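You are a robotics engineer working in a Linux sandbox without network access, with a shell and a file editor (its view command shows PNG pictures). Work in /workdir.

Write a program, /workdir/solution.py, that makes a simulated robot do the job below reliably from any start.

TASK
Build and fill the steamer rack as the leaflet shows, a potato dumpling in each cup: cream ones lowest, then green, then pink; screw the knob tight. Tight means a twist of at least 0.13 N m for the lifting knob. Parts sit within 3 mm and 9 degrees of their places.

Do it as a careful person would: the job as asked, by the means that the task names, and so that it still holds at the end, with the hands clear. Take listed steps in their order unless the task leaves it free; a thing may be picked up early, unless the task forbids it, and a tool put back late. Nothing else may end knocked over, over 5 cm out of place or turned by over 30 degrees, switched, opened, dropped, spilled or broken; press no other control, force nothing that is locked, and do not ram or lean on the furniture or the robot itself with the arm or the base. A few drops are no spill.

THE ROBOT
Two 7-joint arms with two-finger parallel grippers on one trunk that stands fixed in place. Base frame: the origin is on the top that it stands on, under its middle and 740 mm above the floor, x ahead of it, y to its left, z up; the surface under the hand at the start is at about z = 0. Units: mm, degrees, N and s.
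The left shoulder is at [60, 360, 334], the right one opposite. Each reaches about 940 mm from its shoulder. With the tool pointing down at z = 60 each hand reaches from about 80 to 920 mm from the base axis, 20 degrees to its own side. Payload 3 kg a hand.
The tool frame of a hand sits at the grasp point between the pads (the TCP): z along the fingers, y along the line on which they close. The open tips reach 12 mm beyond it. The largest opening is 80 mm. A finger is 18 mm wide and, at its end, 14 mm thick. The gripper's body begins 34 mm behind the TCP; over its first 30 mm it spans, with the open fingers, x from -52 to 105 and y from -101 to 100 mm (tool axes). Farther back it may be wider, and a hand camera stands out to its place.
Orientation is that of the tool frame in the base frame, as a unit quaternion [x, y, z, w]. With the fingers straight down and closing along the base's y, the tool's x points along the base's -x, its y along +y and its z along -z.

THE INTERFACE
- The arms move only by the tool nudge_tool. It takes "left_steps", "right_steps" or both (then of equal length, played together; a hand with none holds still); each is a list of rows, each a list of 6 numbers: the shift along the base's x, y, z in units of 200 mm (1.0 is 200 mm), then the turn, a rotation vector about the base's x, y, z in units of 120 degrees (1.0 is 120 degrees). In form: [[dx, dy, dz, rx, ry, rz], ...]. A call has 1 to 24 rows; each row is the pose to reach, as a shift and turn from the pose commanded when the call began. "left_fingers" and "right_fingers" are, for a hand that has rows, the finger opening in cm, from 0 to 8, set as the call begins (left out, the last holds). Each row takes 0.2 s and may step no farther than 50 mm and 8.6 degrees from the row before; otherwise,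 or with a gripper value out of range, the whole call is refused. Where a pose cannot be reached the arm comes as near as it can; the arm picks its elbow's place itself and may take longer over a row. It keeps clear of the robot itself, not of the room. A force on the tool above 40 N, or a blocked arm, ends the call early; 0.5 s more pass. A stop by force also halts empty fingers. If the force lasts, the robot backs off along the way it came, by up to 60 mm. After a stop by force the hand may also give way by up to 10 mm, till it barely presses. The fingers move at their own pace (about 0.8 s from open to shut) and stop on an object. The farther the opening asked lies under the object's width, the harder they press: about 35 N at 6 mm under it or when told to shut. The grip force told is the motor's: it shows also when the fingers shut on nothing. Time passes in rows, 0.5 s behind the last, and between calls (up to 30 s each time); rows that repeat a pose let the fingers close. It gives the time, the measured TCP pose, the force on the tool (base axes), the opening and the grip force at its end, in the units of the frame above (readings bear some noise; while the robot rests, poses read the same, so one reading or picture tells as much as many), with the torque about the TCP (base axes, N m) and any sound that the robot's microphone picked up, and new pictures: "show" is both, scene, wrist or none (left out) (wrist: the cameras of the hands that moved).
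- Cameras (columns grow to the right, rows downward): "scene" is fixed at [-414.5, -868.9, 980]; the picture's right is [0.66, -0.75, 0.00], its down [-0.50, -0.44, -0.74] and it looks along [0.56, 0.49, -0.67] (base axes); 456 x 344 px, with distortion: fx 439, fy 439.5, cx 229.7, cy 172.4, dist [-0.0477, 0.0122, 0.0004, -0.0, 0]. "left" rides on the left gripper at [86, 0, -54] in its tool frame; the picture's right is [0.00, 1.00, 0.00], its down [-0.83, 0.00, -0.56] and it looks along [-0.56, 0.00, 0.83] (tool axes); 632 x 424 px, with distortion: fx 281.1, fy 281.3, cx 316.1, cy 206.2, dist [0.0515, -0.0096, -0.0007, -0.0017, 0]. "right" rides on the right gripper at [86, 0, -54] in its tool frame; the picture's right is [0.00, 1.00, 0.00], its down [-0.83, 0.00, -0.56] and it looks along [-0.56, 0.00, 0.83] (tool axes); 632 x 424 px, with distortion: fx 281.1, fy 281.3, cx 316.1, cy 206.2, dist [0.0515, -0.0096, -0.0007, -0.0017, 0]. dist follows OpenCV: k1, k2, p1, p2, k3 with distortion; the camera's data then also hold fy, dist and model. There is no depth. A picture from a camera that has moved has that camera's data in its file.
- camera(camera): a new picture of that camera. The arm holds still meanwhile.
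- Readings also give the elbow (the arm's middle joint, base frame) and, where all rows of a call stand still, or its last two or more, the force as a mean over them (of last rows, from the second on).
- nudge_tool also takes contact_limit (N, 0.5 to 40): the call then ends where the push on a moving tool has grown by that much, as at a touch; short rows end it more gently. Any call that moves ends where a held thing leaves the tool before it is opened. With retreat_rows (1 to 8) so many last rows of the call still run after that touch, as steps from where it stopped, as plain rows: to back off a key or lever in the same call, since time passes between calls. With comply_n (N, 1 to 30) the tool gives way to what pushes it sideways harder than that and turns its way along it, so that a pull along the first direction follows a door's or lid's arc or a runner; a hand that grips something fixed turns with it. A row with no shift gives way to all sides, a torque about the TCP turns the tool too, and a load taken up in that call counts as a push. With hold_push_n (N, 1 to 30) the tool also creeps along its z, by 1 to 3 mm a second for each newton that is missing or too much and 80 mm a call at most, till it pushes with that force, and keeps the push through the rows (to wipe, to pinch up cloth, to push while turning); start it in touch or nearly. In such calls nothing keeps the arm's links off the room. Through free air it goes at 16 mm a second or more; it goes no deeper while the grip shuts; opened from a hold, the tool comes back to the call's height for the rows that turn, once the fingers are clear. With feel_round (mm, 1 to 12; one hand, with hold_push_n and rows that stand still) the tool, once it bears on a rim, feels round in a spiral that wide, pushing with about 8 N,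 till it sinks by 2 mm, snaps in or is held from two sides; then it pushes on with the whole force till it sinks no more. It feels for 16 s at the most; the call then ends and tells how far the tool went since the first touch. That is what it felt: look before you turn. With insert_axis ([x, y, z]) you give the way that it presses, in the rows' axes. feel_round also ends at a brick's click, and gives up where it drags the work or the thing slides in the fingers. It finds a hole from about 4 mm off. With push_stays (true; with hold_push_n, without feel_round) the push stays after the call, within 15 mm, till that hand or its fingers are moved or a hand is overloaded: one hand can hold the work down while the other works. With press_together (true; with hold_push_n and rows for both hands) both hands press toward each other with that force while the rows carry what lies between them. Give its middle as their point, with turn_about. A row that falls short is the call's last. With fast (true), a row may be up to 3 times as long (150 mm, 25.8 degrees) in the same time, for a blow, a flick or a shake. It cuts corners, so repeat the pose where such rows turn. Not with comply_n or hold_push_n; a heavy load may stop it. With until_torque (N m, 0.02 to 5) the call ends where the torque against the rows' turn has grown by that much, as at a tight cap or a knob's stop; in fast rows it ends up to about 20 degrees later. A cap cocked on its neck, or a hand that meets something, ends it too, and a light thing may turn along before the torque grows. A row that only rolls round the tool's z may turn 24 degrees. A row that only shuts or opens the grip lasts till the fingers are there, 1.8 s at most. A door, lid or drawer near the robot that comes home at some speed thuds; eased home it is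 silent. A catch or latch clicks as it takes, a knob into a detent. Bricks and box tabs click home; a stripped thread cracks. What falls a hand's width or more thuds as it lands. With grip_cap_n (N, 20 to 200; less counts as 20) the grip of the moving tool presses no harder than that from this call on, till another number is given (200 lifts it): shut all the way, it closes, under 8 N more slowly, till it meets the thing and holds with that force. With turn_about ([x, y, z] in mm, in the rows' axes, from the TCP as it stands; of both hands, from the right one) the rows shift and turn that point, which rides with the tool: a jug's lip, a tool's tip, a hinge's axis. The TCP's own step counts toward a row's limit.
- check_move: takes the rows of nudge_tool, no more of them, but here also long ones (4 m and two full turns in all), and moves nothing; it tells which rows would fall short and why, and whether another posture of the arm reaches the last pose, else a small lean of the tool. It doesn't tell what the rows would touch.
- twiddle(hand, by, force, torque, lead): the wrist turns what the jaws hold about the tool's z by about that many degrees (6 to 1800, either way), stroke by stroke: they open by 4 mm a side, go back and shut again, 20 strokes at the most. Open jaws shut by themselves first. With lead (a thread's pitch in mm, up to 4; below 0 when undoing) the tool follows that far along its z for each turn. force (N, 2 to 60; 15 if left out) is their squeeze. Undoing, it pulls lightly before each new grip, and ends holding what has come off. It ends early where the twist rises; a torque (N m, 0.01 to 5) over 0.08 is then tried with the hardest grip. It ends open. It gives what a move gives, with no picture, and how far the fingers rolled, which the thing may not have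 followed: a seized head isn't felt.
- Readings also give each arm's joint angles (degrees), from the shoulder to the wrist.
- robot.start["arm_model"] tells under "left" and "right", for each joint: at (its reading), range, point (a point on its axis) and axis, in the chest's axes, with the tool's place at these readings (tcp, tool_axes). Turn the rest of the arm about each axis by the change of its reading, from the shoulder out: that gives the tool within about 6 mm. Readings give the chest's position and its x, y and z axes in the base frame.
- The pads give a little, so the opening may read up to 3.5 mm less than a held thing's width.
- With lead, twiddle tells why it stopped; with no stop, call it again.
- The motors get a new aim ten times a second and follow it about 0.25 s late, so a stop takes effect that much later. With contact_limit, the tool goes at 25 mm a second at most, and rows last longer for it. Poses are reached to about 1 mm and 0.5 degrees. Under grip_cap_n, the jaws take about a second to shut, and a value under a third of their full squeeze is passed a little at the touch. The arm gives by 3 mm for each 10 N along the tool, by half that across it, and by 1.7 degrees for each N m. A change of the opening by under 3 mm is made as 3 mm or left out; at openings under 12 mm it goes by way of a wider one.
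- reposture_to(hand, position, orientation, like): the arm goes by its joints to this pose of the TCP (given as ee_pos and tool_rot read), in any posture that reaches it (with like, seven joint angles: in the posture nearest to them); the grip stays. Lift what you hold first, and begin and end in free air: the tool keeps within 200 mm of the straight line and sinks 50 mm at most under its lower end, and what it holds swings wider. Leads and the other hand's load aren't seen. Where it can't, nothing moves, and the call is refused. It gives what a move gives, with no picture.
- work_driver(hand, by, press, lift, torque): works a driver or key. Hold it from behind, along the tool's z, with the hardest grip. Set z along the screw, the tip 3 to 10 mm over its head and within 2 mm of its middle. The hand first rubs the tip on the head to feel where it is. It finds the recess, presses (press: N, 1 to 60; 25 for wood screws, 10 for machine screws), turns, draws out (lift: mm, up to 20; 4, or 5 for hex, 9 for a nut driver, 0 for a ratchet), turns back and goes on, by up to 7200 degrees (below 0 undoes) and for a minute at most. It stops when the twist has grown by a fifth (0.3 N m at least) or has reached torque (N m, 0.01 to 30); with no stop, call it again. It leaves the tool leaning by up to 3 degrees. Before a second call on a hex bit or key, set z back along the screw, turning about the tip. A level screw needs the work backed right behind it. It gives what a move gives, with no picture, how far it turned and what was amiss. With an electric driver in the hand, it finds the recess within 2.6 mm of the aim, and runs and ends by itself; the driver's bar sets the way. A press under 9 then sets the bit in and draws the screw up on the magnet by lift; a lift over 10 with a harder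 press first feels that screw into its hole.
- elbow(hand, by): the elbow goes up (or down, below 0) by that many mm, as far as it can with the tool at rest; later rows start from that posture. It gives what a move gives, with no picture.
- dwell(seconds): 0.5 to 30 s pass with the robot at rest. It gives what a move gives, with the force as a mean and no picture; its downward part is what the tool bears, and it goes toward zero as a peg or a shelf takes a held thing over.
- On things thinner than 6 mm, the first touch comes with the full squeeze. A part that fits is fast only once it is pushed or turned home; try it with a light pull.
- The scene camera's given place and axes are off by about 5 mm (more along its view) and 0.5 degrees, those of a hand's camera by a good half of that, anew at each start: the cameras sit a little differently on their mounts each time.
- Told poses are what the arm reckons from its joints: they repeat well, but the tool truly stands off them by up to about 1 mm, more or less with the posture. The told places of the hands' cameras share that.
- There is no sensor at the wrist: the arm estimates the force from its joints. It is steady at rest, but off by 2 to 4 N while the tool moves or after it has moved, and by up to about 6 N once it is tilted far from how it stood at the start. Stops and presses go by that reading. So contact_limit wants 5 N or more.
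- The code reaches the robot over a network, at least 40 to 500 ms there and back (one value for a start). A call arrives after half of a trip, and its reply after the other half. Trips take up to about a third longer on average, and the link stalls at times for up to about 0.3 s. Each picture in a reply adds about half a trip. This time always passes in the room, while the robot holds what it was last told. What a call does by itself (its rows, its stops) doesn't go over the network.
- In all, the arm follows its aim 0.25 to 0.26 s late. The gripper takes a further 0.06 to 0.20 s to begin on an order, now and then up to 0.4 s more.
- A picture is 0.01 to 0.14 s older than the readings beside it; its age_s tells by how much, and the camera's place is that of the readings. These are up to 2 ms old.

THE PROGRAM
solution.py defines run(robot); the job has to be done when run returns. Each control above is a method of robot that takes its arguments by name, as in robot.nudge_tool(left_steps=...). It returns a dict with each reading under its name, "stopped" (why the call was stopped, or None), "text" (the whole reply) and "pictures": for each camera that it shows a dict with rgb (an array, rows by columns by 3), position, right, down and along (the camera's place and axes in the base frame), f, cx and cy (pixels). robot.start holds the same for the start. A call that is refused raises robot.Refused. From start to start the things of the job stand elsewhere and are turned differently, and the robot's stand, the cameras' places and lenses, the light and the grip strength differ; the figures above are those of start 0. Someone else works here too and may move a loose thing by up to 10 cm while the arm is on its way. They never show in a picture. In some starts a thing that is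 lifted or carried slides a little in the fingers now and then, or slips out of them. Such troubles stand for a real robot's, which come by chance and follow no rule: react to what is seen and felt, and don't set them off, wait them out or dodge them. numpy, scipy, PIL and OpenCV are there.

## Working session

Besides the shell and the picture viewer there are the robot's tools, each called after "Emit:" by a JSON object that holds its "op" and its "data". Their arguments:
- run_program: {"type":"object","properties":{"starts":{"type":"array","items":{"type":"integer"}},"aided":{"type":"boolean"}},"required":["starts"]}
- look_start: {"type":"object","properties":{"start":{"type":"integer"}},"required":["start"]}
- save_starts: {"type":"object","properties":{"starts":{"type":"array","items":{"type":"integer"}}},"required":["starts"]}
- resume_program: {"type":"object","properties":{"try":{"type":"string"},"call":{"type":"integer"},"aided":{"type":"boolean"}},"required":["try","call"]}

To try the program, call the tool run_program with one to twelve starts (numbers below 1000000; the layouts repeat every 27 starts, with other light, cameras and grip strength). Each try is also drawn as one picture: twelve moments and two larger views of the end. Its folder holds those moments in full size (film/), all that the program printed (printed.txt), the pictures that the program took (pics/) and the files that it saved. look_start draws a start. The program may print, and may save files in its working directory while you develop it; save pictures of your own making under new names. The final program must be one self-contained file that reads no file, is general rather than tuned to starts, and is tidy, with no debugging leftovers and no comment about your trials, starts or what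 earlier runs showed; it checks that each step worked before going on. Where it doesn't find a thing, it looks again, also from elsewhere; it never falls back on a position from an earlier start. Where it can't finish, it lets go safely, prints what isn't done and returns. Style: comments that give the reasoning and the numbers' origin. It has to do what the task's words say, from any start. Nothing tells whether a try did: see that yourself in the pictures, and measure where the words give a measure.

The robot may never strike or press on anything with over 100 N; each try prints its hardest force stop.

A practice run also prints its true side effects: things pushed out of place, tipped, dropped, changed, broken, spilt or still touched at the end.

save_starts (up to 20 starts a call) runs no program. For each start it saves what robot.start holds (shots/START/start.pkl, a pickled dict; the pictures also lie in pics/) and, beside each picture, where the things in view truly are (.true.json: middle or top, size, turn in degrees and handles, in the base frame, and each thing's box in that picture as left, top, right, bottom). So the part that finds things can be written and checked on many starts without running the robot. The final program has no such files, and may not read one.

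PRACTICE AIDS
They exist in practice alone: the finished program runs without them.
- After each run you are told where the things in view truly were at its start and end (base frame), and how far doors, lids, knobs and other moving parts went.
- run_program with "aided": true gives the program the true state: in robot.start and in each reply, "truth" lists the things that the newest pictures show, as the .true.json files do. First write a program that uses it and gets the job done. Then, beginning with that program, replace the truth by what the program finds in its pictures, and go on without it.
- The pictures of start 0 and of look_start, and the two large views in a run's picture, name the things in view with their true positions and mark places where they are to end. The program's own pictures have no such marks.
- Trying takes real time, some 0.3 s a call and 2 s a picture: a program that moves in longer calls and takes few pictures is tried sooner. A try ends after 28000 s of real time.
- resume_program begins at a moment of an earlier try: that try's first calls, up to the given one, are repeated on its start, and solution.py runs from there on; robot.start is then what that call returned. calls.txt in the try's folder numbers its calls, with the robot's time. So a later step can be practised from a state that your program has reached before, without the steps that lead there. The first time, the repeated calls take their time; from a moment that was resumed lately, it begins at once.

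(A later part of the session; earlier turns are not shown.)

View /workdir/v/scenes0.png

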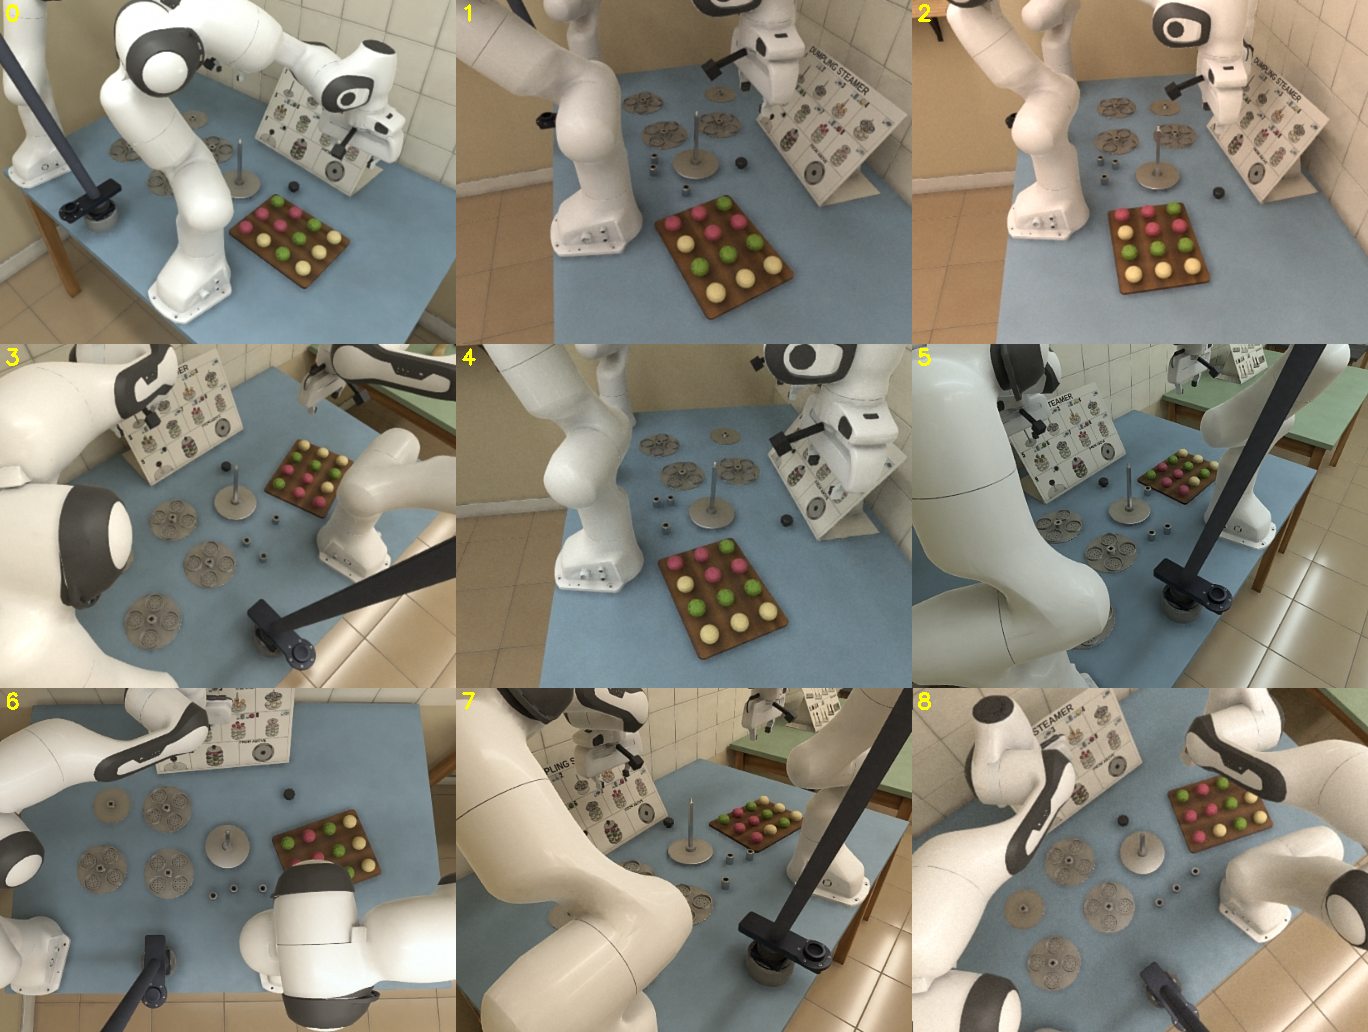

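```bash
cd /workdir; cat shots/*/pics/*.true.json | grep -o '"name": "[a-z ]*"' | sort | uniq -c
```

```text
    264 "name": "beet dumpling"
    315 "name": "plain dumpling"
    141 "name": "spacer tube"
    321 "name": "spinach dumpling"
     81 "name": "steamer foot"
    174 "name": "steamer tray"
```

```bash
cd /workdir; cat > lib0.py <<'EOF'
import numpy as np, pickle
from scipy.spatial.transform import Rotation as Rot
DOWN = Rot.from_quat([0,1,0,0])
def ori(yaw=0, pitch=0):
    # pitch>0: fingers lean forward (away from the camera side)
    return Rot.from_euler('z',yaw,degrees=True)*Rot.from_euler('y',-pitch,degrees=True)*DOWN
class Arm:
    def __init__(s, robot, side):
        s.r=robot; s.side=side; s.last=robot.start
        s.p=np.array(robot.start[side+'_ee_pos'],float); s.R=Rot.from_quat(robot.start[side+'_tool_rot'])
    def go(s,p=None,R=None,grip=None,step=45,turn=8,hold=0,**kw):
        p=s.p if p is None else np.array(p,float); R=s.R if R is None else R
        d=p-s.p; rv=(R*s.R.inv()).as_rotvec(degrees=True)
        n=max(1,int(np.ceil(max(np.linalg.norm(d)/step,np.linalg.norm(rv)/turn))))
        if n+hold>24:
            r=s.go(s.p+d/2,Rot.from_rotvec(rv/2,degrees=True)*s.R,grip,step,turn,0,**kw)
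            if r['stopped']: return r
            return s.go(p,R,None,step,turn,hold,**kw)
        rows=[[*(d*k/n/200),*(rv*k/n/120)] for k in list(range(1,n+1))+[n]*hold]
        a={s.side+'_steps':[[float(x) for x in r] for r in rows]}
        if grip is not None: a[s.side+'_fingers']=grip/10
        r=s.r.nudge_tool(**a,**kw); s.last=r
        s.p,s.R=p,R
        m=np.array(r[s.side+'_ee_pos']); mR=Rot.from_quat(r[s.side+'_tool_rot'])
        if r['stopped'] or np.linalg.norm(m-p)>3 or (mR*R.inv()).magnitude()>0.03:
            print('!!',s.side,'aim',p,'at',m,r['stopped'],r['text'][:300].replace('\n',' | '))
            s.p=m; s.R=mR
        return r
    def info(s,tag=''):
        r=s.last; print(tag,{k[len(s.side)+1:]:v for k,v in r.items() if k.startswith(s.side)},r['t'],r['stopped'])
    def pic(s,name):
        r=s.r.camera(camera=s.side); p=dict(r['pictures'][s.side]); p['tcp']=s.last[s.side+'_ee_pos']; p['rot']=s.last[s.side+'_tool_rot']; p['width']=s.last[s.side+'_width']; p['truth']=r.get('truth')
        pickle.dump(p,open(name+'.pkl','wb')); return p
    def aim(s,target,dist,R):
        cam=np.array(target,float)-R.apply([-0.56,0,0.828])*dist
        return cam-R.apply([86,0,-54])
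EOF
cat > ex1.py <<'EOF'
def run(robot):
    L=Arm(robot,'left'); R=Arm(robot,'right')
    L.go([450,200,300],ori())
    R.go([400,-320,320],ori(0,20)); R.pic('leaf')
    R.go([520,-220,290],ori(0,20)); R.pic('leafa')
    R.go([520,-420,290],ori(0,20)); R.pic('leafb')
    R.go([540,-420,230],ori(0,0)); R.pic('leafc')
    R.go([540,-420,280],ori(0,0))
    R.go([540,-220,280],ori(0,0))
    R.go([540,-220,230],ori(0,0)); R.pic('leafd')
    R.go([450,-220,300],ori(0,0))
    R.go([330,-220,320],ori(0,-25)); R.pic('over1'); R.info()
    R.go([330,-460,320],ori(0,-25)); R.pic('over2'); R.info()
    L.go([400,90,320],ori(0,-25)); L.pic('over3'); L.info()
    L.go([274,205,200],ori(0,0))
    L.go([274,205,70],ori(0,0)); L.pic('tray1'); L.info()
    L.go([274,205,40],ori(0,0)); L.pic('tray2')
    L.go([274,205,70],ori(0,0))
    L.go([274,205,70],ori(-80,0)); L.pic('tray3'); L.info()
    L.go([274,205,300],ori(0,0))
    R.go([384,-209,300],ori(0,0)); R.go([384,-209,215]); R.pic('post1')
    r=robot.camera(camera='scene'); print(r['text']); print(r.keys())
    print(R.last['text'])
EOF
cat lib0.py ex1.py > solution.py
```

```text
(no output)
```

Emit:
{"op": "run_program", "data": {"starts": [0], "aided": true}}

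```text
start 0: the program ran to its end; ended at 38 s after 33 calls; force stops 0; side effects: none; picture: runs/003_start0/film.png
truly, at the start (base frame, mm): steamer foot middle [384.0, -209.0, 94.0], turned -96.0 degrees; plain dumpling middle [233.0, -556.0, 25.0], turned -93.0 degrees; plain dumpling middle [377.0, -563.0, 25.0], turned -93.0 degrees; plain dumpling middle [305.0, -559.0, 25.0], turned -93.0 degrees; plain dumpling middle [240.0, -420.0, 25.0], turned -93.0 degrees; steamer tray middle [253.0, -23.0, 9.0], turned -80.0 degrees; spinach dumpling middle [380.0, -495.0, 25.0], turned -93.0 degrees; spinach dumpling middle [387.0, -359.0, 25.0], turned -93.0 degrees; spinach dumpling middle [237.0, -488.0, 25.0], turned -93.0 degrees; spinach dumpling middle [309.0, -492.0, 25.0], turned -93.0 degrees; steamer tray middle [459.0, -21.0, 9.0], turned -95.0 degrees; beet dumpling middle [312.0, -424.0, 25.0], turned -93.0 degrees; beet dumpling middle [384.0, -427.0, 25.0], turned -93.0 degrees; beet dumpling middle [243.0, -352.0, 25.0], turned -93.0 degrees; beet dumpling middle [315.0, -356.0, 25.0], turned -93.0 degrees; steamer tray middle [274.0, 205.0, 9.0], turned -76.0 degrees
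truly, at the end (base frame, mm): steamer foot middle [384.0, -209.0, 94.0], turned -96.0 degrees; plain dumpling middle [233.0, -556.0, 25.0], turned -93.0 degrees; plain dumpling middle [377.0, -563.0, 25.0], turned -93.0 degrees; plain dumpling middle [305.0, -559.0, 25.0], turned -93.0 degrees; plain dumpling middle [240.0, -420.0, 25.0], turned -93.0 degrees; steamer tray middle [253.0, -23.0, 9.0], turned -80.0 degrees; spinach dumpling middle [380.0, -495.0, 25.0], turned -93.0 degrees; spinach dumpling middle [387.0, -359.0, 25.0], turned -93.0 degrees; spinach dumpling middle [237.0, -488.0, 25.0], turned -93.0 degrees; spinach dumpling middle [309.0, -492.0, 25.0], turned -93.0 degrees; steamer tray middle [459.0, -21.0, 9.0], turned -95.0 degrees; beet dumpling middle [312.0, -424.0, 25.0], turned -93.0 degrees; beet dumpling middle [384.0, -427.0, 25.0], turned -93.0 degrees; beet dumpling middle [243.0, -352.0, 25.0], turned -93.0 degrees; beet dumpling middle [315.0, -356.0, 25.0], turned -93.0 degrees; steamer tray middle [274.0, 205.0, 9.0], turned -76.0 degrees
, 320.2], 'tool_rot': [0.0, 0.977, -0.001, -0.215], 'wrist_force': [1.1, -0.2, -0.5], 'moment': [-0.02, 0.08, -0.09], 'width': 79.9, 'grasp_force': 0.1, 'joint angles': [-7.9, -31.2, 26.7, 145.4, 18.6, 88.5, 7.7], 'elbow': [-34.9, -308.9, 642.1], "joints allow a turn about the tool's z of": [140.0, -290.0]} 17.4 None
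 {'ee_pos': [329.8, -460.2, 320.0], 'tool_rot': [0.0, 0.977, 0.002, -0.215], 'wrist_force': [0.9, 0.3, 1.3], 'moment': [-0.18, 0.2, -0.02], 'width': 79.9, 'grasp_force': 0.1, 'joint angles': [-22.6, -30.5, 6.1, 147.9, -4.2, 86.2, -16.8], 'elbow': [-19.0, -316.9, 647.8], "joints allow a turn about the tool's z of": [200.0, -260.0]} 19.4 None
 {'ee_pos': [400.5, 91.2, 319.8], 'tool_rot': [-0.002, 0.976, -0.001, -0.217], 'wrist_force': [1.4, -0.7, 0.8], 'moment': [-0.03, 0.0, -0.17], 'width': 79.9, 'grasp_force': 0.0, 'joint angles': [30.6, -6.0, 1.7, 125.4, 13.5, 82.4, 28.1], 'elbow': [101.2, 333.0, 657.0], "joints allow a turn about the tool's z of": [230.0, -90.0]} 21.7 None
 {'ee_pos': [274.0, 206.0, 69.8], 'tool_rot': [0.001, 1.0, 0.001, -0.002], 'wrist_force': [0.5, -0.8, 0.6], 'moment': [0.09, 0.1, -0.11], 'width': 79.9, 'grasp_force': 0.0, 'joint angles': [-29.8, -58.6, 99.3, 170.6, 93.4, 57.7, -18.8], 'elbow': [-139.9, 151.9, 486.9], "joints allow a turn about the tool's z of": [190.0, -130.0]} 26.0 None
 {'ee_pos': [274.6, 205.4, 70.0], 'tool_rot': [0.643, 0.766, 0.001, -0.001], 'wrist_force': [0.4, -0.6, 1.8], 'moment': [0.02, 0.02, 0.05], 'width': 79.9, 'grasp_force': 0.1, 'joint angles': [-29.4, -60.3, 99.5, 170.5, 93.8, 59.1, -98.3], 'elbow': [-145.1, 150.9, 479.0], "joints allow a turn about the tool's z of": [110.0, -210.0]} 31.5 None
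taken
dict_keys(['stopped', 'text', 'taken', 'truth', 'pictures'])
t: 37.5
left_ee_pos: [274.1, 204.4, 300.9]
left_tool_rot: [0.0, 1.0, 0.0, 0.001]
left_wrist_force: [0.6, -2.4, 0.5]
left_moment: [0.14, 0.04, -0.19]
left_width: 79.9
left_grasp_force: 0.1
left_joint angles: [-24.7, -84.3, 50.0, 162.7, 49.9, 95.4, -11.5]
left_elbow: [-194.9, 173.1, 418.1]
right_ee_pos: [384.2, -209.4, 214.7]
right_tool_rot: [-0.001, 1.0, 0.0, -0.003]
right_wrist_force: [-0.1, -1.9, -1.3]
right_moment: [0.1, 0.04, 0.21]
right_width: 79.9
right_grasp_force: 0.0
right_joint angles: [-6.9, -26.4, 34.9, 160.6, 21.6, 43.9, 9.0]
right_elbow: [-13.1, -304.0, 647.1]
right joints allow a turn about the tool's z of: [140.0, -280.0]
chest position: [-0.2, 0.0, 334.0]
chest axes: [[1.0, 0.0, 0.0], [0.0, 1.0, 0.0], [0.0, 0.0, 1.0]]
```

```bash
cd /workdir; ls runs runs/003_start0 runs/003_start0/*/; cat runs/003_start0/calls.txt | head -8 | cut -c1-200; grep '!!' runs/003_start0/printed.txt
cat > tools.py <<'EOF'
import pickle, numpy as np, cv2, glob, sys
def load(run,name):
    d=sorted(glob.glob(f'/workdir/runs/{run:03d}_*'))[0]
    return pickle.load(open(f'{d}/{name}.pkl','rb'))
def proj(p,X):
    X=np.asarray(X,float)-p['position']
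    z=X@p['along']; x=X@p['right']/z; y=X@p['down']/z
    k1,k2,p1,p2,k3=p['dist']; r2=x*x+y*y; g=1+k1*r2+k2*r2*r2
    xd=x*g+2*p1*x*y+p2*(r2+2*x*x); yd=y*g+p1*(r2+2*y*y)+2*p2*x*y
    return np.stack([p['cx']+p['f']*xd,p['cy']+p['fy']*yd],-1)
def ray(p,uv):
    K=np.array([[p['f'],0,p['cx']],[0,p['fy'],p['cy']],[0,0,1]])
    n=cv2.undistortPoints(np.asarray(uv,float).reshape(-1,1,2),K,np.array(p['dist'],float)).reshape(-1,2)
    return n[:,:1]*p['right']+n[:,1:]*p['down']+p['along']
def onz(p,uv,z):
    d=ray(p,uv); return p['position']+d*((z-p['position'][2])/d[:,2:])
def top(p,c,z,half,res):
    n=int(2*half/res); a=(np.arange(n)-(n-1)/2)*res
    Y,X=np.meshgrid(c[1]-a,c[0]-a)
    uv=proj(p,np.stack([X,Y,np.full_like(X,z)],-1)).astype(np.float32)
    return cv2.remap(p['rgb'],uv[...,0],uv[...,1],cv2.INTER_CUBIC)
def save(name,ims,cols=2,scale=1):
    ims=[cv2.resize(np.ascontiguousarray(i),None,fx=scale,fy=scale,interpolation=cv2.INTER_CUBIC if scale>=1 else cv2.INTER_AREA) for i in ims]
    ims=[i if i.ndim==3 else np.dstack([i]*3) for i in ims]
    h=max(i.shape[0] for i in ims); w=max(i.shape[1] for i in ims)
    rows=(len(ims)+cols-1)//cols; G=np.zeros((rows*h,cols*w,3),np.uint8)
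    for k,i in enumerate(ims): G[k//cols*h:k//cols*h+i.shape[0],k%cols*w:k%cols*w+i.shape[1]]=i
    cv2.imwrite(f'/workdir/v/{name}.png',G[...,::-1])
EOF
python3 -c "
from tools import *
save('leaf',[load(3,n)['rgb'][::-1,::-1] for n in ['leafa','leafb','leafc','leafd']],2,1.5)
save('parts',[load(3,n)['rgb'][::-1,::-1] for n in ['over1','over2','over3','tray1','tray2','post1']],2,1.2)
"
```

```text
runs:
003_start0

runs/003_start0:
calls.txt
film
film.png
leaf.pkl
leafa.pkl
leafb.pkl
leafc.pkl
leafd.pkl
over1.pkl
over2.pkl
over3.pkl
pics
post1.pkl
printed.txt
solution.py
tray1.pkl
tray2.pkl
tray3.pkl

runs/003_start0/film/:
00_0s.png
01_6s.png
02_6s.png
03_13s.png
04_19s.png
05_25s.png
06_25s.png
07_32s.png
08_37s.png
09_38s.png
10_38s.png
11_38s.png

runs/003_start0/pics/:
000_left.json
000_left.png
000_right.json
000_right.png
000_scene.json
000_scene.png
003_right.json
003_right.png
006_right.json
006_right.png
008_right.json
008_right.png
010_right.json
010_right.png
015_right.json
015_right.png
018_right.json
018_right.png
021_right.json
021_right.png
023_left.json
023_left.png
027_left.json
027_left.png
029_left.json
029_left.png
033_left.json
033_left.png
038_right.json
038_right.png
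039_scene.json
039_scene.png
1 2.5 s nudge_tool
2 4.4 s nudge_tool
3 4.5 s camera
4 6.0 s nudge_tool
5 6.1 s camera
6 7.8 s nudge_tool
7 7.9 s camera
8 9.2 s nudge_tool
```

View /workdir/v/leaf.png

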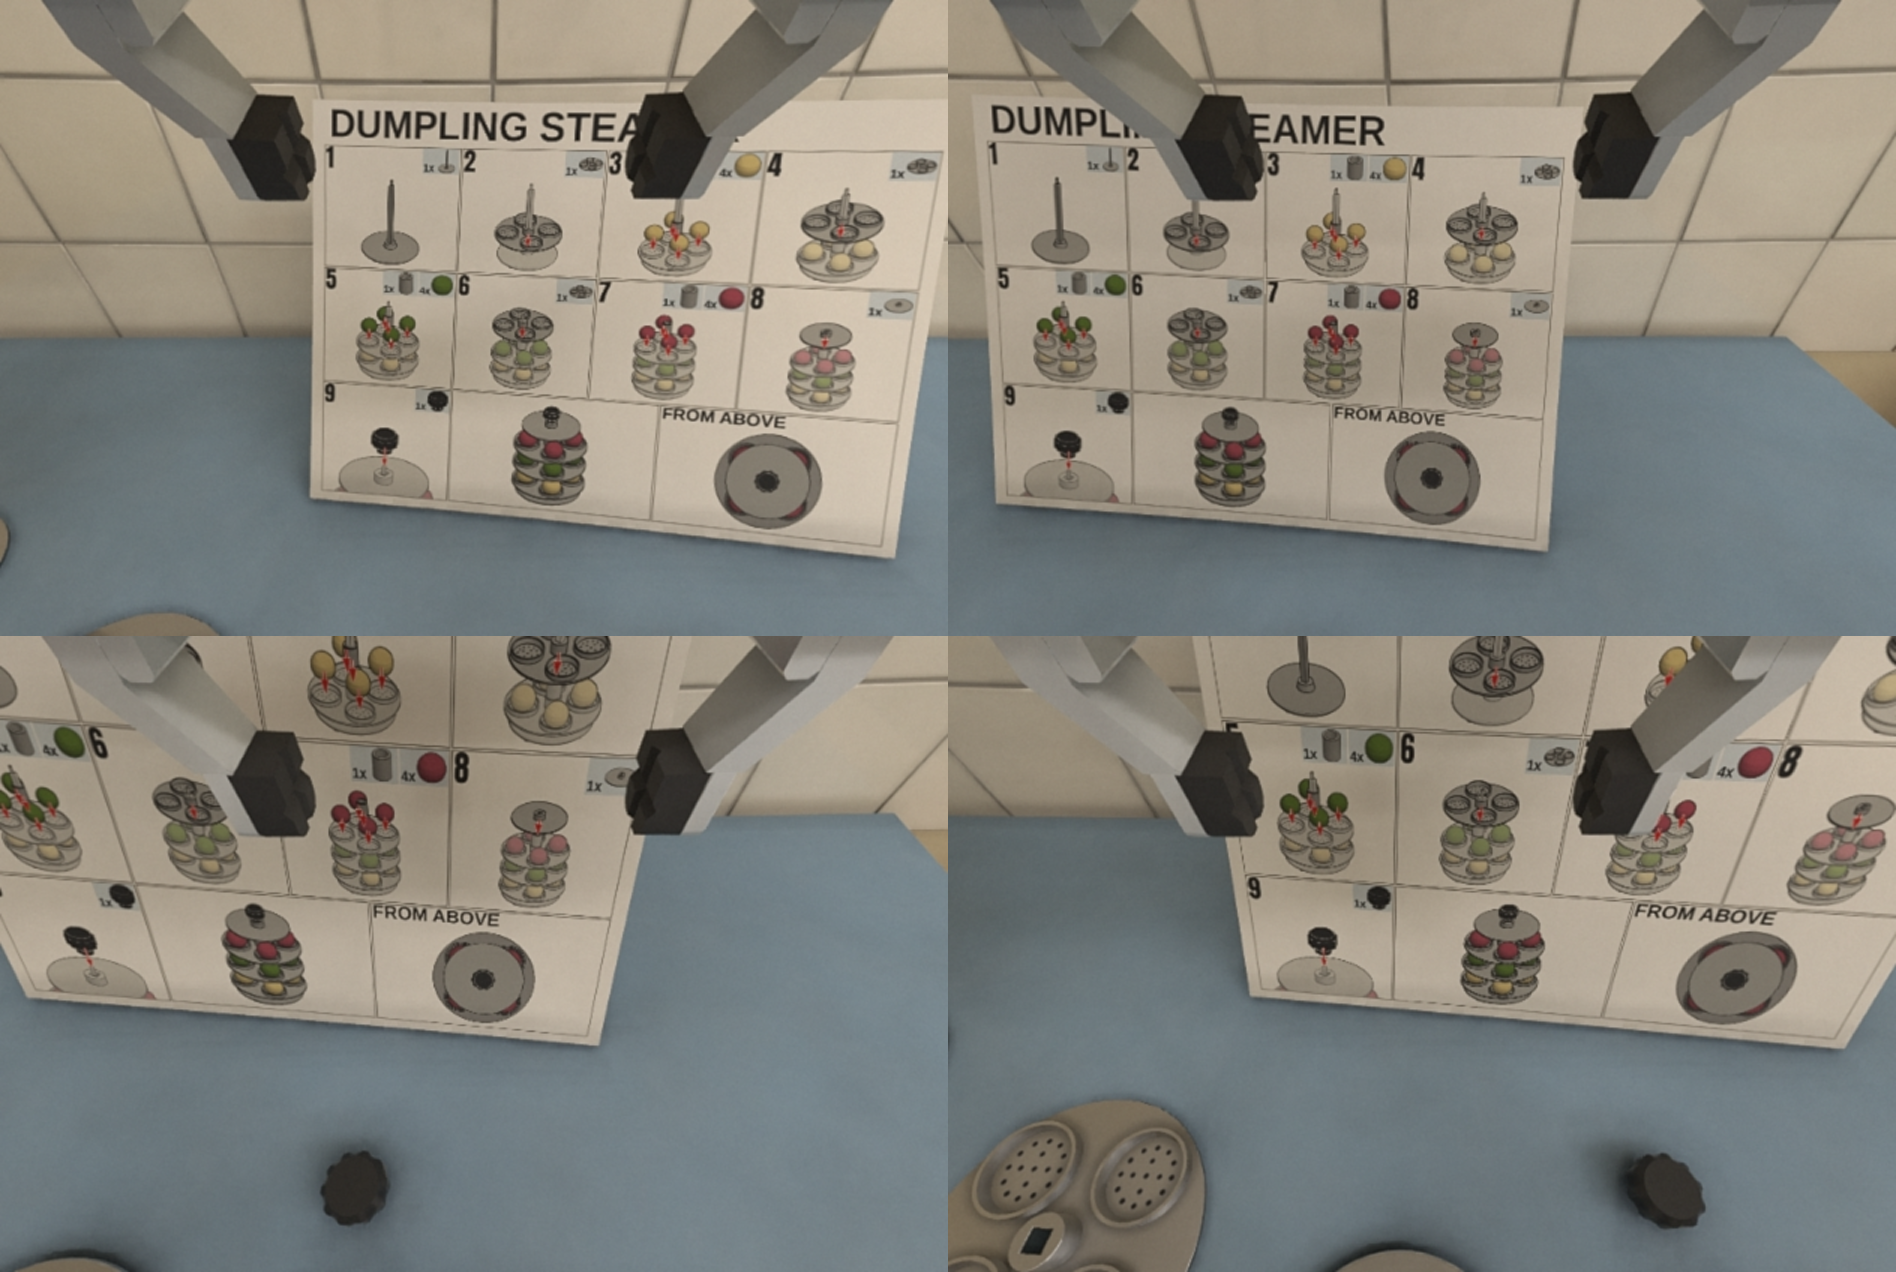

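View /workdir/v/parts.png

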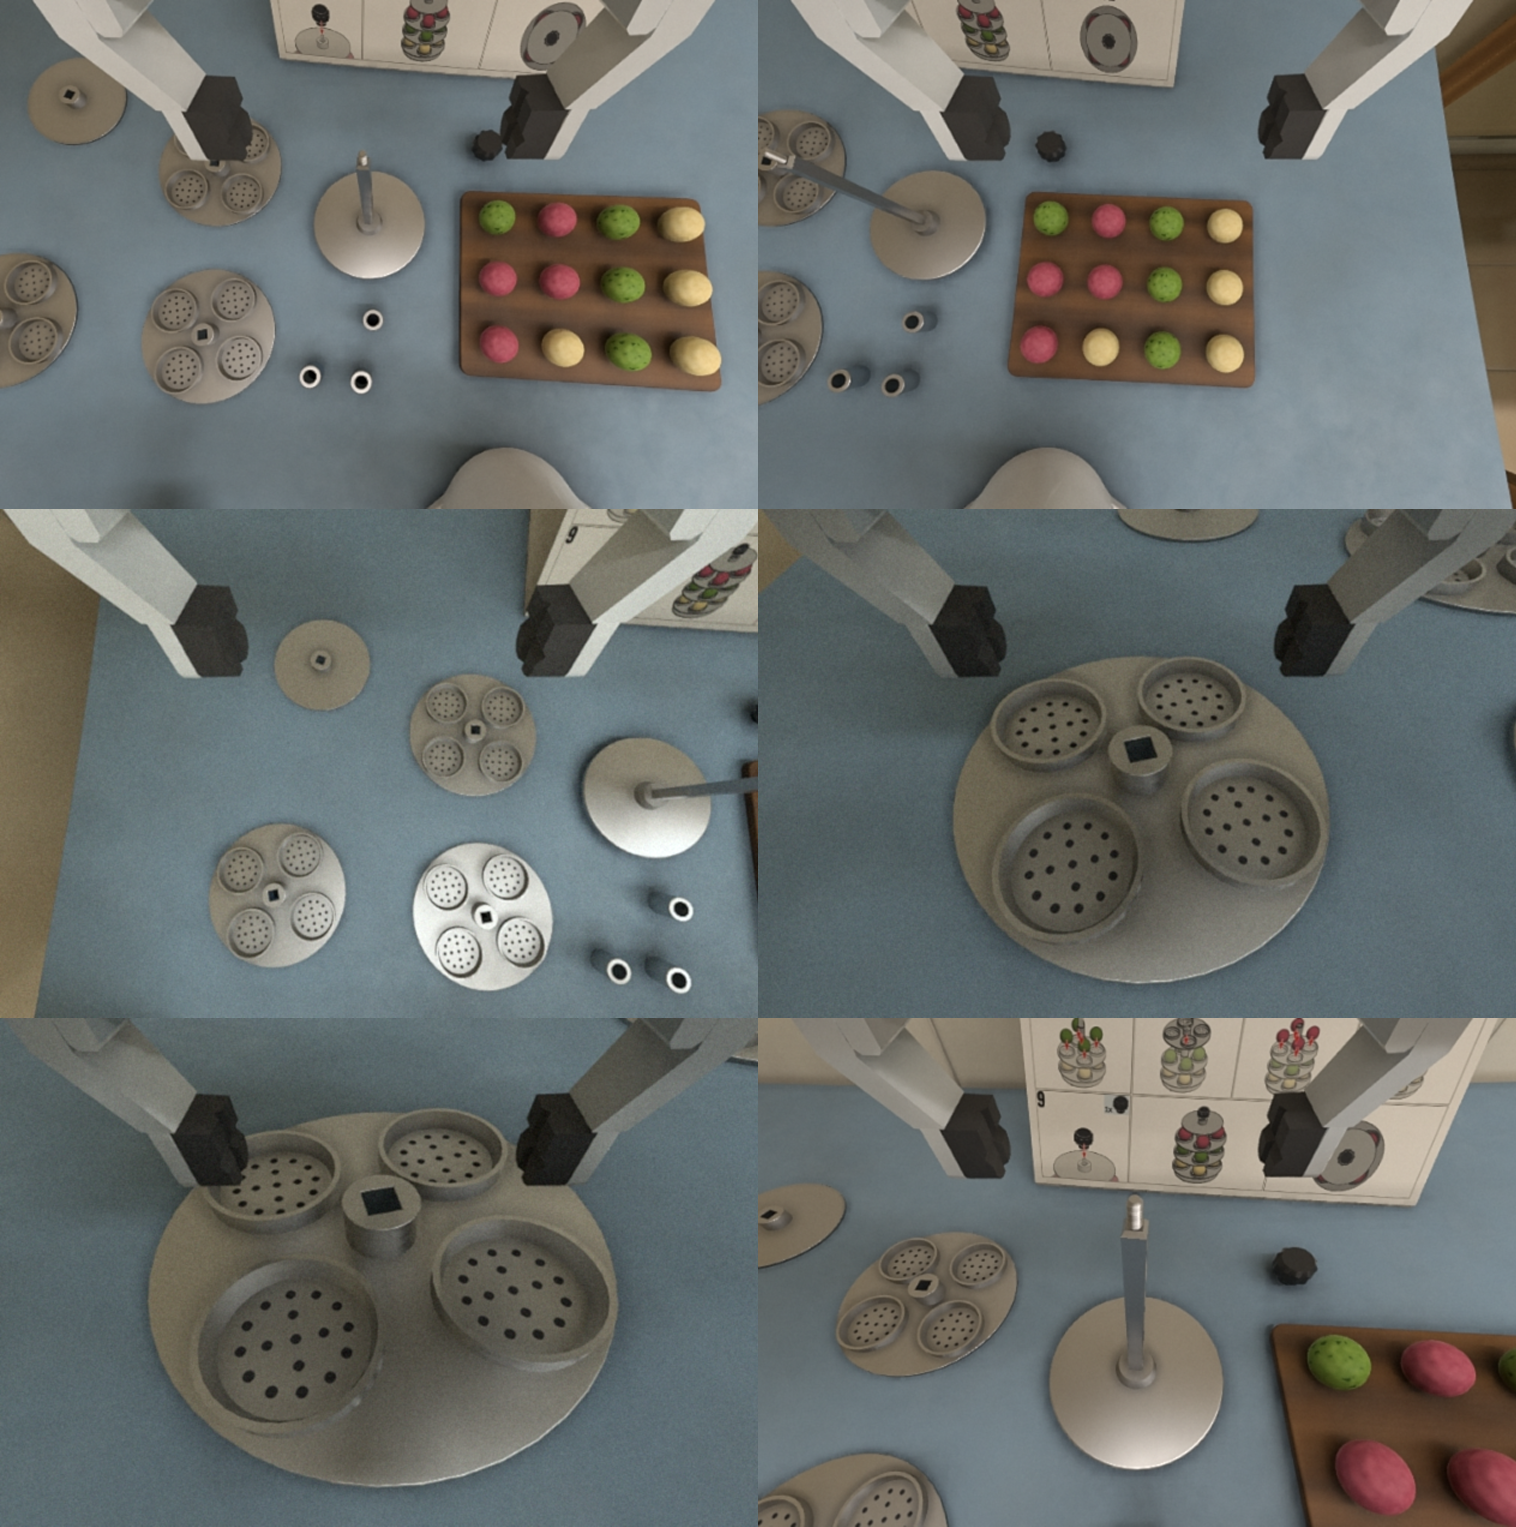

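```bash
cd /workdir; cat > ex2.py <<'EOF'
def run(robot):
    L=Arm(robot,'left'); R=Arm(robot,'right')
    L.go([450,150,300],ori())
    # right camera looks along +y at the left hand
    R.go([450,-400,320],ori(90,0)); R.info()
    Rr=ori(90,56)
    R.go(R.aim([430,150,350],330,Rr),Rr); R.info(); L.go(); L.info(); R.pic('hand_side')
    L.go(None,None,grip=22); R.go(R.aim([450,150,320],200,Rr),Rr); R.pic('hand_side2')
    L.go(None,ori(90)); L.info(); R.pic('hand_front')
    L.go(None,ori(-90)); L.info(); R.pic('hand_back')
    L.go([450,250,330],ori(0),grip=80)
    R.go([384,-400,300],ori(84,40))
    Rr=ori(84,50)
    R.go(R.aim([384,-209,180],130,Rr),Rr); R.info(); R.pic('post_side')
    Rr=ori(84,30)
    R.go(R.aim([384,-209,70],210,Rr),Rr); R.info(); R.pic('post_side2')
    R.go(R.p+[0,0,100]); R.go([384,-300,260],ori(0))
    R.go([384,-209,260]); R.go([384,-209,200]); R.pic('post_top'); R.go([384,-209,260])
    R.go([490,-370,260]); R.go([490,-370,160],ori(90)); R.go([490,-400,60]); R.pic('knob1')
    R.go([490,-420,40],ori(90,35)); R.pic('knob2')
    R.go([490,-420,160],ori(90,0))
    L.go([540,220,200],ori(-90)); L.go([540,220,50]); L.pic('lid1')
    L.go([540,250,40],ori(-90,35)); L.pic('lid2')
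    L.go([459,60,50]); L.pic('tray4')
    L.go([459,60,200])
EOF
cat lib0.py ex2.py > solution.py
python3 -c "
from tools import *
p=load(3,'over1'); f=lambda u,v:[631-u/1.2,423-v/1.2]
print(onz(p,[f(487,145)],20),onz(p,[f(70,95)],14),onz(p,[f(280,58),f(500,76)],0))
"
```

```text
[[ 479.76672362 -351.39170208   20.        ]] [[544.20552449 159.24773848  14.        ]] [[ 612.26456839  -89.23700962    0.        ]
 [ 585.88909259 -378.76503485    0.        ]]
```

Emit:
{"op": "run_program", "data": {"starts": [0]}}

```text
start 0: the program ran to its end; ended at 57 s after 39 calls; force stops 0; side effects: none; picture: runs/004_start0/film.png
truly, at the start (base frame, mm): steamer foot middle [384.0, -209.0, 94.0], turned -96.0 degrees; plain dumpling middle [233.0, -556.0, 25.0], turned -93.0 degrees; plain dumpling middle [377.0, -563.0, 25.0], turned -93.0 degrees; plain dumpling middle [305.0, -559.0, 25.0], turned -93.0 degrees; plain dumpling middle [240.0, -420.0, 25.0], turned -93.0 degrees; steamer tray middle [253.0, -23.0, 9.0], turned -80.0 degrees; spinach dumpling middle [380.0, -495.0, 25.0], turned -93.0 degrees; spinach dumpling middle [387.0, -359.0, 25.0], turned -93.0 degrees; spinach dumpling middle [237.0, -488.0, 25.0], turned -93.0 degrees; spinach dumpling middle [309.0, -492.0, 25.0], turned -93.0 degrees; steamer tray middle [459.0, -21.0, 9.0], turned -95.0 degrees; beet dumpling middle [312.0, -424.0, 25.0], turned -93.0 degrees; beet dumpling middle [384.0, -427.0, 25.0], turned -93.0 degrees; beet dumpling middle [243.0, -352.0, 25.0], turned -93.0 degrees; beet dumpling middle [315.0, -356.0, 25.0], turned -93.0 degrees; steamer tray middle [274.0, 205.0, 9.0], turned -76.0 degrees
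truly, at the end (base frame, mm): steamer foot middle [457.0, -236.0, 94.0], turned -98.0 degrees; plain dumpling middle [233.0, -556.0, 25.0], turned -93.0 degrees; plain dumpling middle [377.0, -563.0, 25.0], turned -93.0 degrees; plain dumpling middle [305.0, -559.0, 25.0], turned -93.0 degrees; plain dumpling middle [240.0, -420.0, 25.0], turned -93.0 degrees; steamer tray middle [253.0, -23.0, 9.0], turned -80.0 degrees; spacer tube middle [209.0, -146.0, 14.0], turned -120.0 degrees; spinach dumpling middle [380.0, -495.0, 25.0], turned -93.0 degrees; spinach dumpling middle [387.0, -359.0, 25.0], turned -93.0 degrees; spinach dumpling middle [237.0, -488.0, 25.0], turned -93.0 degrees; spinach dumpling middle [309.0, -492.0, 25.0], turned -93.0 degrees; steamer tray middle [459.0, -21.0, 9.0], turned -95.0 degrees; spacer tube middle [203.0, -202.0, 14.0], turned -116.0 degrees; beet dumpling middle [312.0, -424.0, 25.0], turned -93.0 degrees; beet dumpling middle [384.0, -427.0, 25.0], turned -93.0 degrees; beet dumpling middle [243.0, -352.0, 25.0], turned -93.0 degrees
 {'ee_pos': [449.9, -399.2, 320.1], 'tool_rot': [0.709, -0.705, -0.001, 0.001], 'wrist_force': [-0.4, 0.3, -0.6], 'moment': [-0.18, -0.32, -0.08], 'width': 79.9, 'grasp_force': 0.0, 'joint angles': [-3.6, -26.6, -2.1, 147.4, -1.1, 59.3, -95.2], 'elbow': [-8.1, -359.0, 654.1], "joints allow a turn about the tool's z of": [260.0, -160.0]} 4.8 None
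 {'ee_pos': [429.5, -86.8, 390.7], 'tool_rot': [0.626, -0.624, -0.331, -0.331], 'wrist_force': [0.4, -1.0, -3.2], 'moment': [0.3, -0.03, 0.09], 'width': 79.9, 'grasp_force': 0.0, 'joint angles': [25.8, -25.9, -3.1, 146.8, 66.0, 55.0, -106.5], 'elbow': [3.9, -391.9, 654.1], "joints allow a turn about the tool's z of": [230.0, -100.0]} 7.0 None
 {'ee_pos': [449.7, 149.9, 299.8], 'tool_rot': [0.0, 1.0, 0.0, 0.0], 'wrist_force': [-0.1, -1.7, 2.2], 'mean force': [-0.12, -1.73, 2.16], 'moment': [0.2, -0.05, -0.21], 'width': 79.9, 'grasp_force': 0.1, 'joint angles': [27.8, -15.8, 0.5, 141.0, 0.2, 54.8, 28.2], 'elbow': [53.8, 362.0, 661.0], "joints allow a turn about the tool's z of": [280.0, -90.0]} 7.8 None
 {'ee_pos': [449.9, 150.1, 299.7], 'tool_rot': [0.709, -0.705, 0.0, 0.001], 'wrist_force': [-0.1, -1.6, 2.5], 'moment': [0.15, -0.03, -0.02], 'width': 21.6, 'grasp_force': 0.0, 'joint angles': [15.8, -16.1, 12.0, 140.9, 4.3, 54.9, 115.2], 'elbow': [46.1, 346.0, 660.0], "joints allow a turn about the tool's z of": [360.0, 0.0]} 14.6 None
 {'ee_pos': [450.0, 149.3, 299.5], 'tool_rot': [0.71, 0.705, 0.001, -0.001], 'wrist_force': [-0.9, -2.4, 2.0], 'moment': [0.03, -0.17, -0.08], 'width': 21.6, 'grasp_force': 0.1, 'joint angles': [38.2, -15.9, -9.5, 140.8, -3.4, 55.0, -59.3], 'elbow': [62.0, 376.0, 660.1], "joints allow a turn about the tool's z of": [190.0, -180.0]} 20.0 None
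 {'ee_pos': [380.0, -241.5, 225.0], 'tool_rot': [-0.606, 0.675, 0.281, 0.314], 'wrist_force': [2.2, -1.0, -2.2], 'moment': [0.18, 0.05, 0.22], 'width': 79.9, 'grasp_force': 0.1, 'joint angles': [18.0, -26.4, -16.6, 167.8, 62.1, 48.9, -128.9], 'elbow': [1.2, -403.9, 651.9], "joints allow a turn about the tool's z of": [250.0, -80.0]} 28.2 None
 {'ee_pos': [374.9, -295.9, 158.0], 'tool_rot': [-0.646, 0.717, 0.177, 0.193], 'wrist_force': [0.4, -0.6, -1.0], 'moment': [0.01, 0.17, 0.16], 'width': 79.9, 'grasp_force': 0.1, 'joint angles': [14.1, -18.2, -11.7, 169.2, 50.8, 34.9, -125.1], 'elbow': [42.9, -382.0, 659.2], "joints allow a turn about the tool's z of": [250.0, -150.0]} 29.6 None
```

```bash
cd /workdir; grep '!!' runs/004_start0/printed.txt; python3 -c "
from tools import *
save('hand',[load(4,n)['rgb'][::-1,::-1] for n in ['hand_side','hand_side2','hand_front','hand_back']],2,1.2)
save('parts',[load(4,n)['rgb'][::-1,::-1] for n in ['post_side','post_side2','post_top','knob1','knob2','lid1','lid2','tray4']],2,1.0)
"
```

```text
(no output)
```

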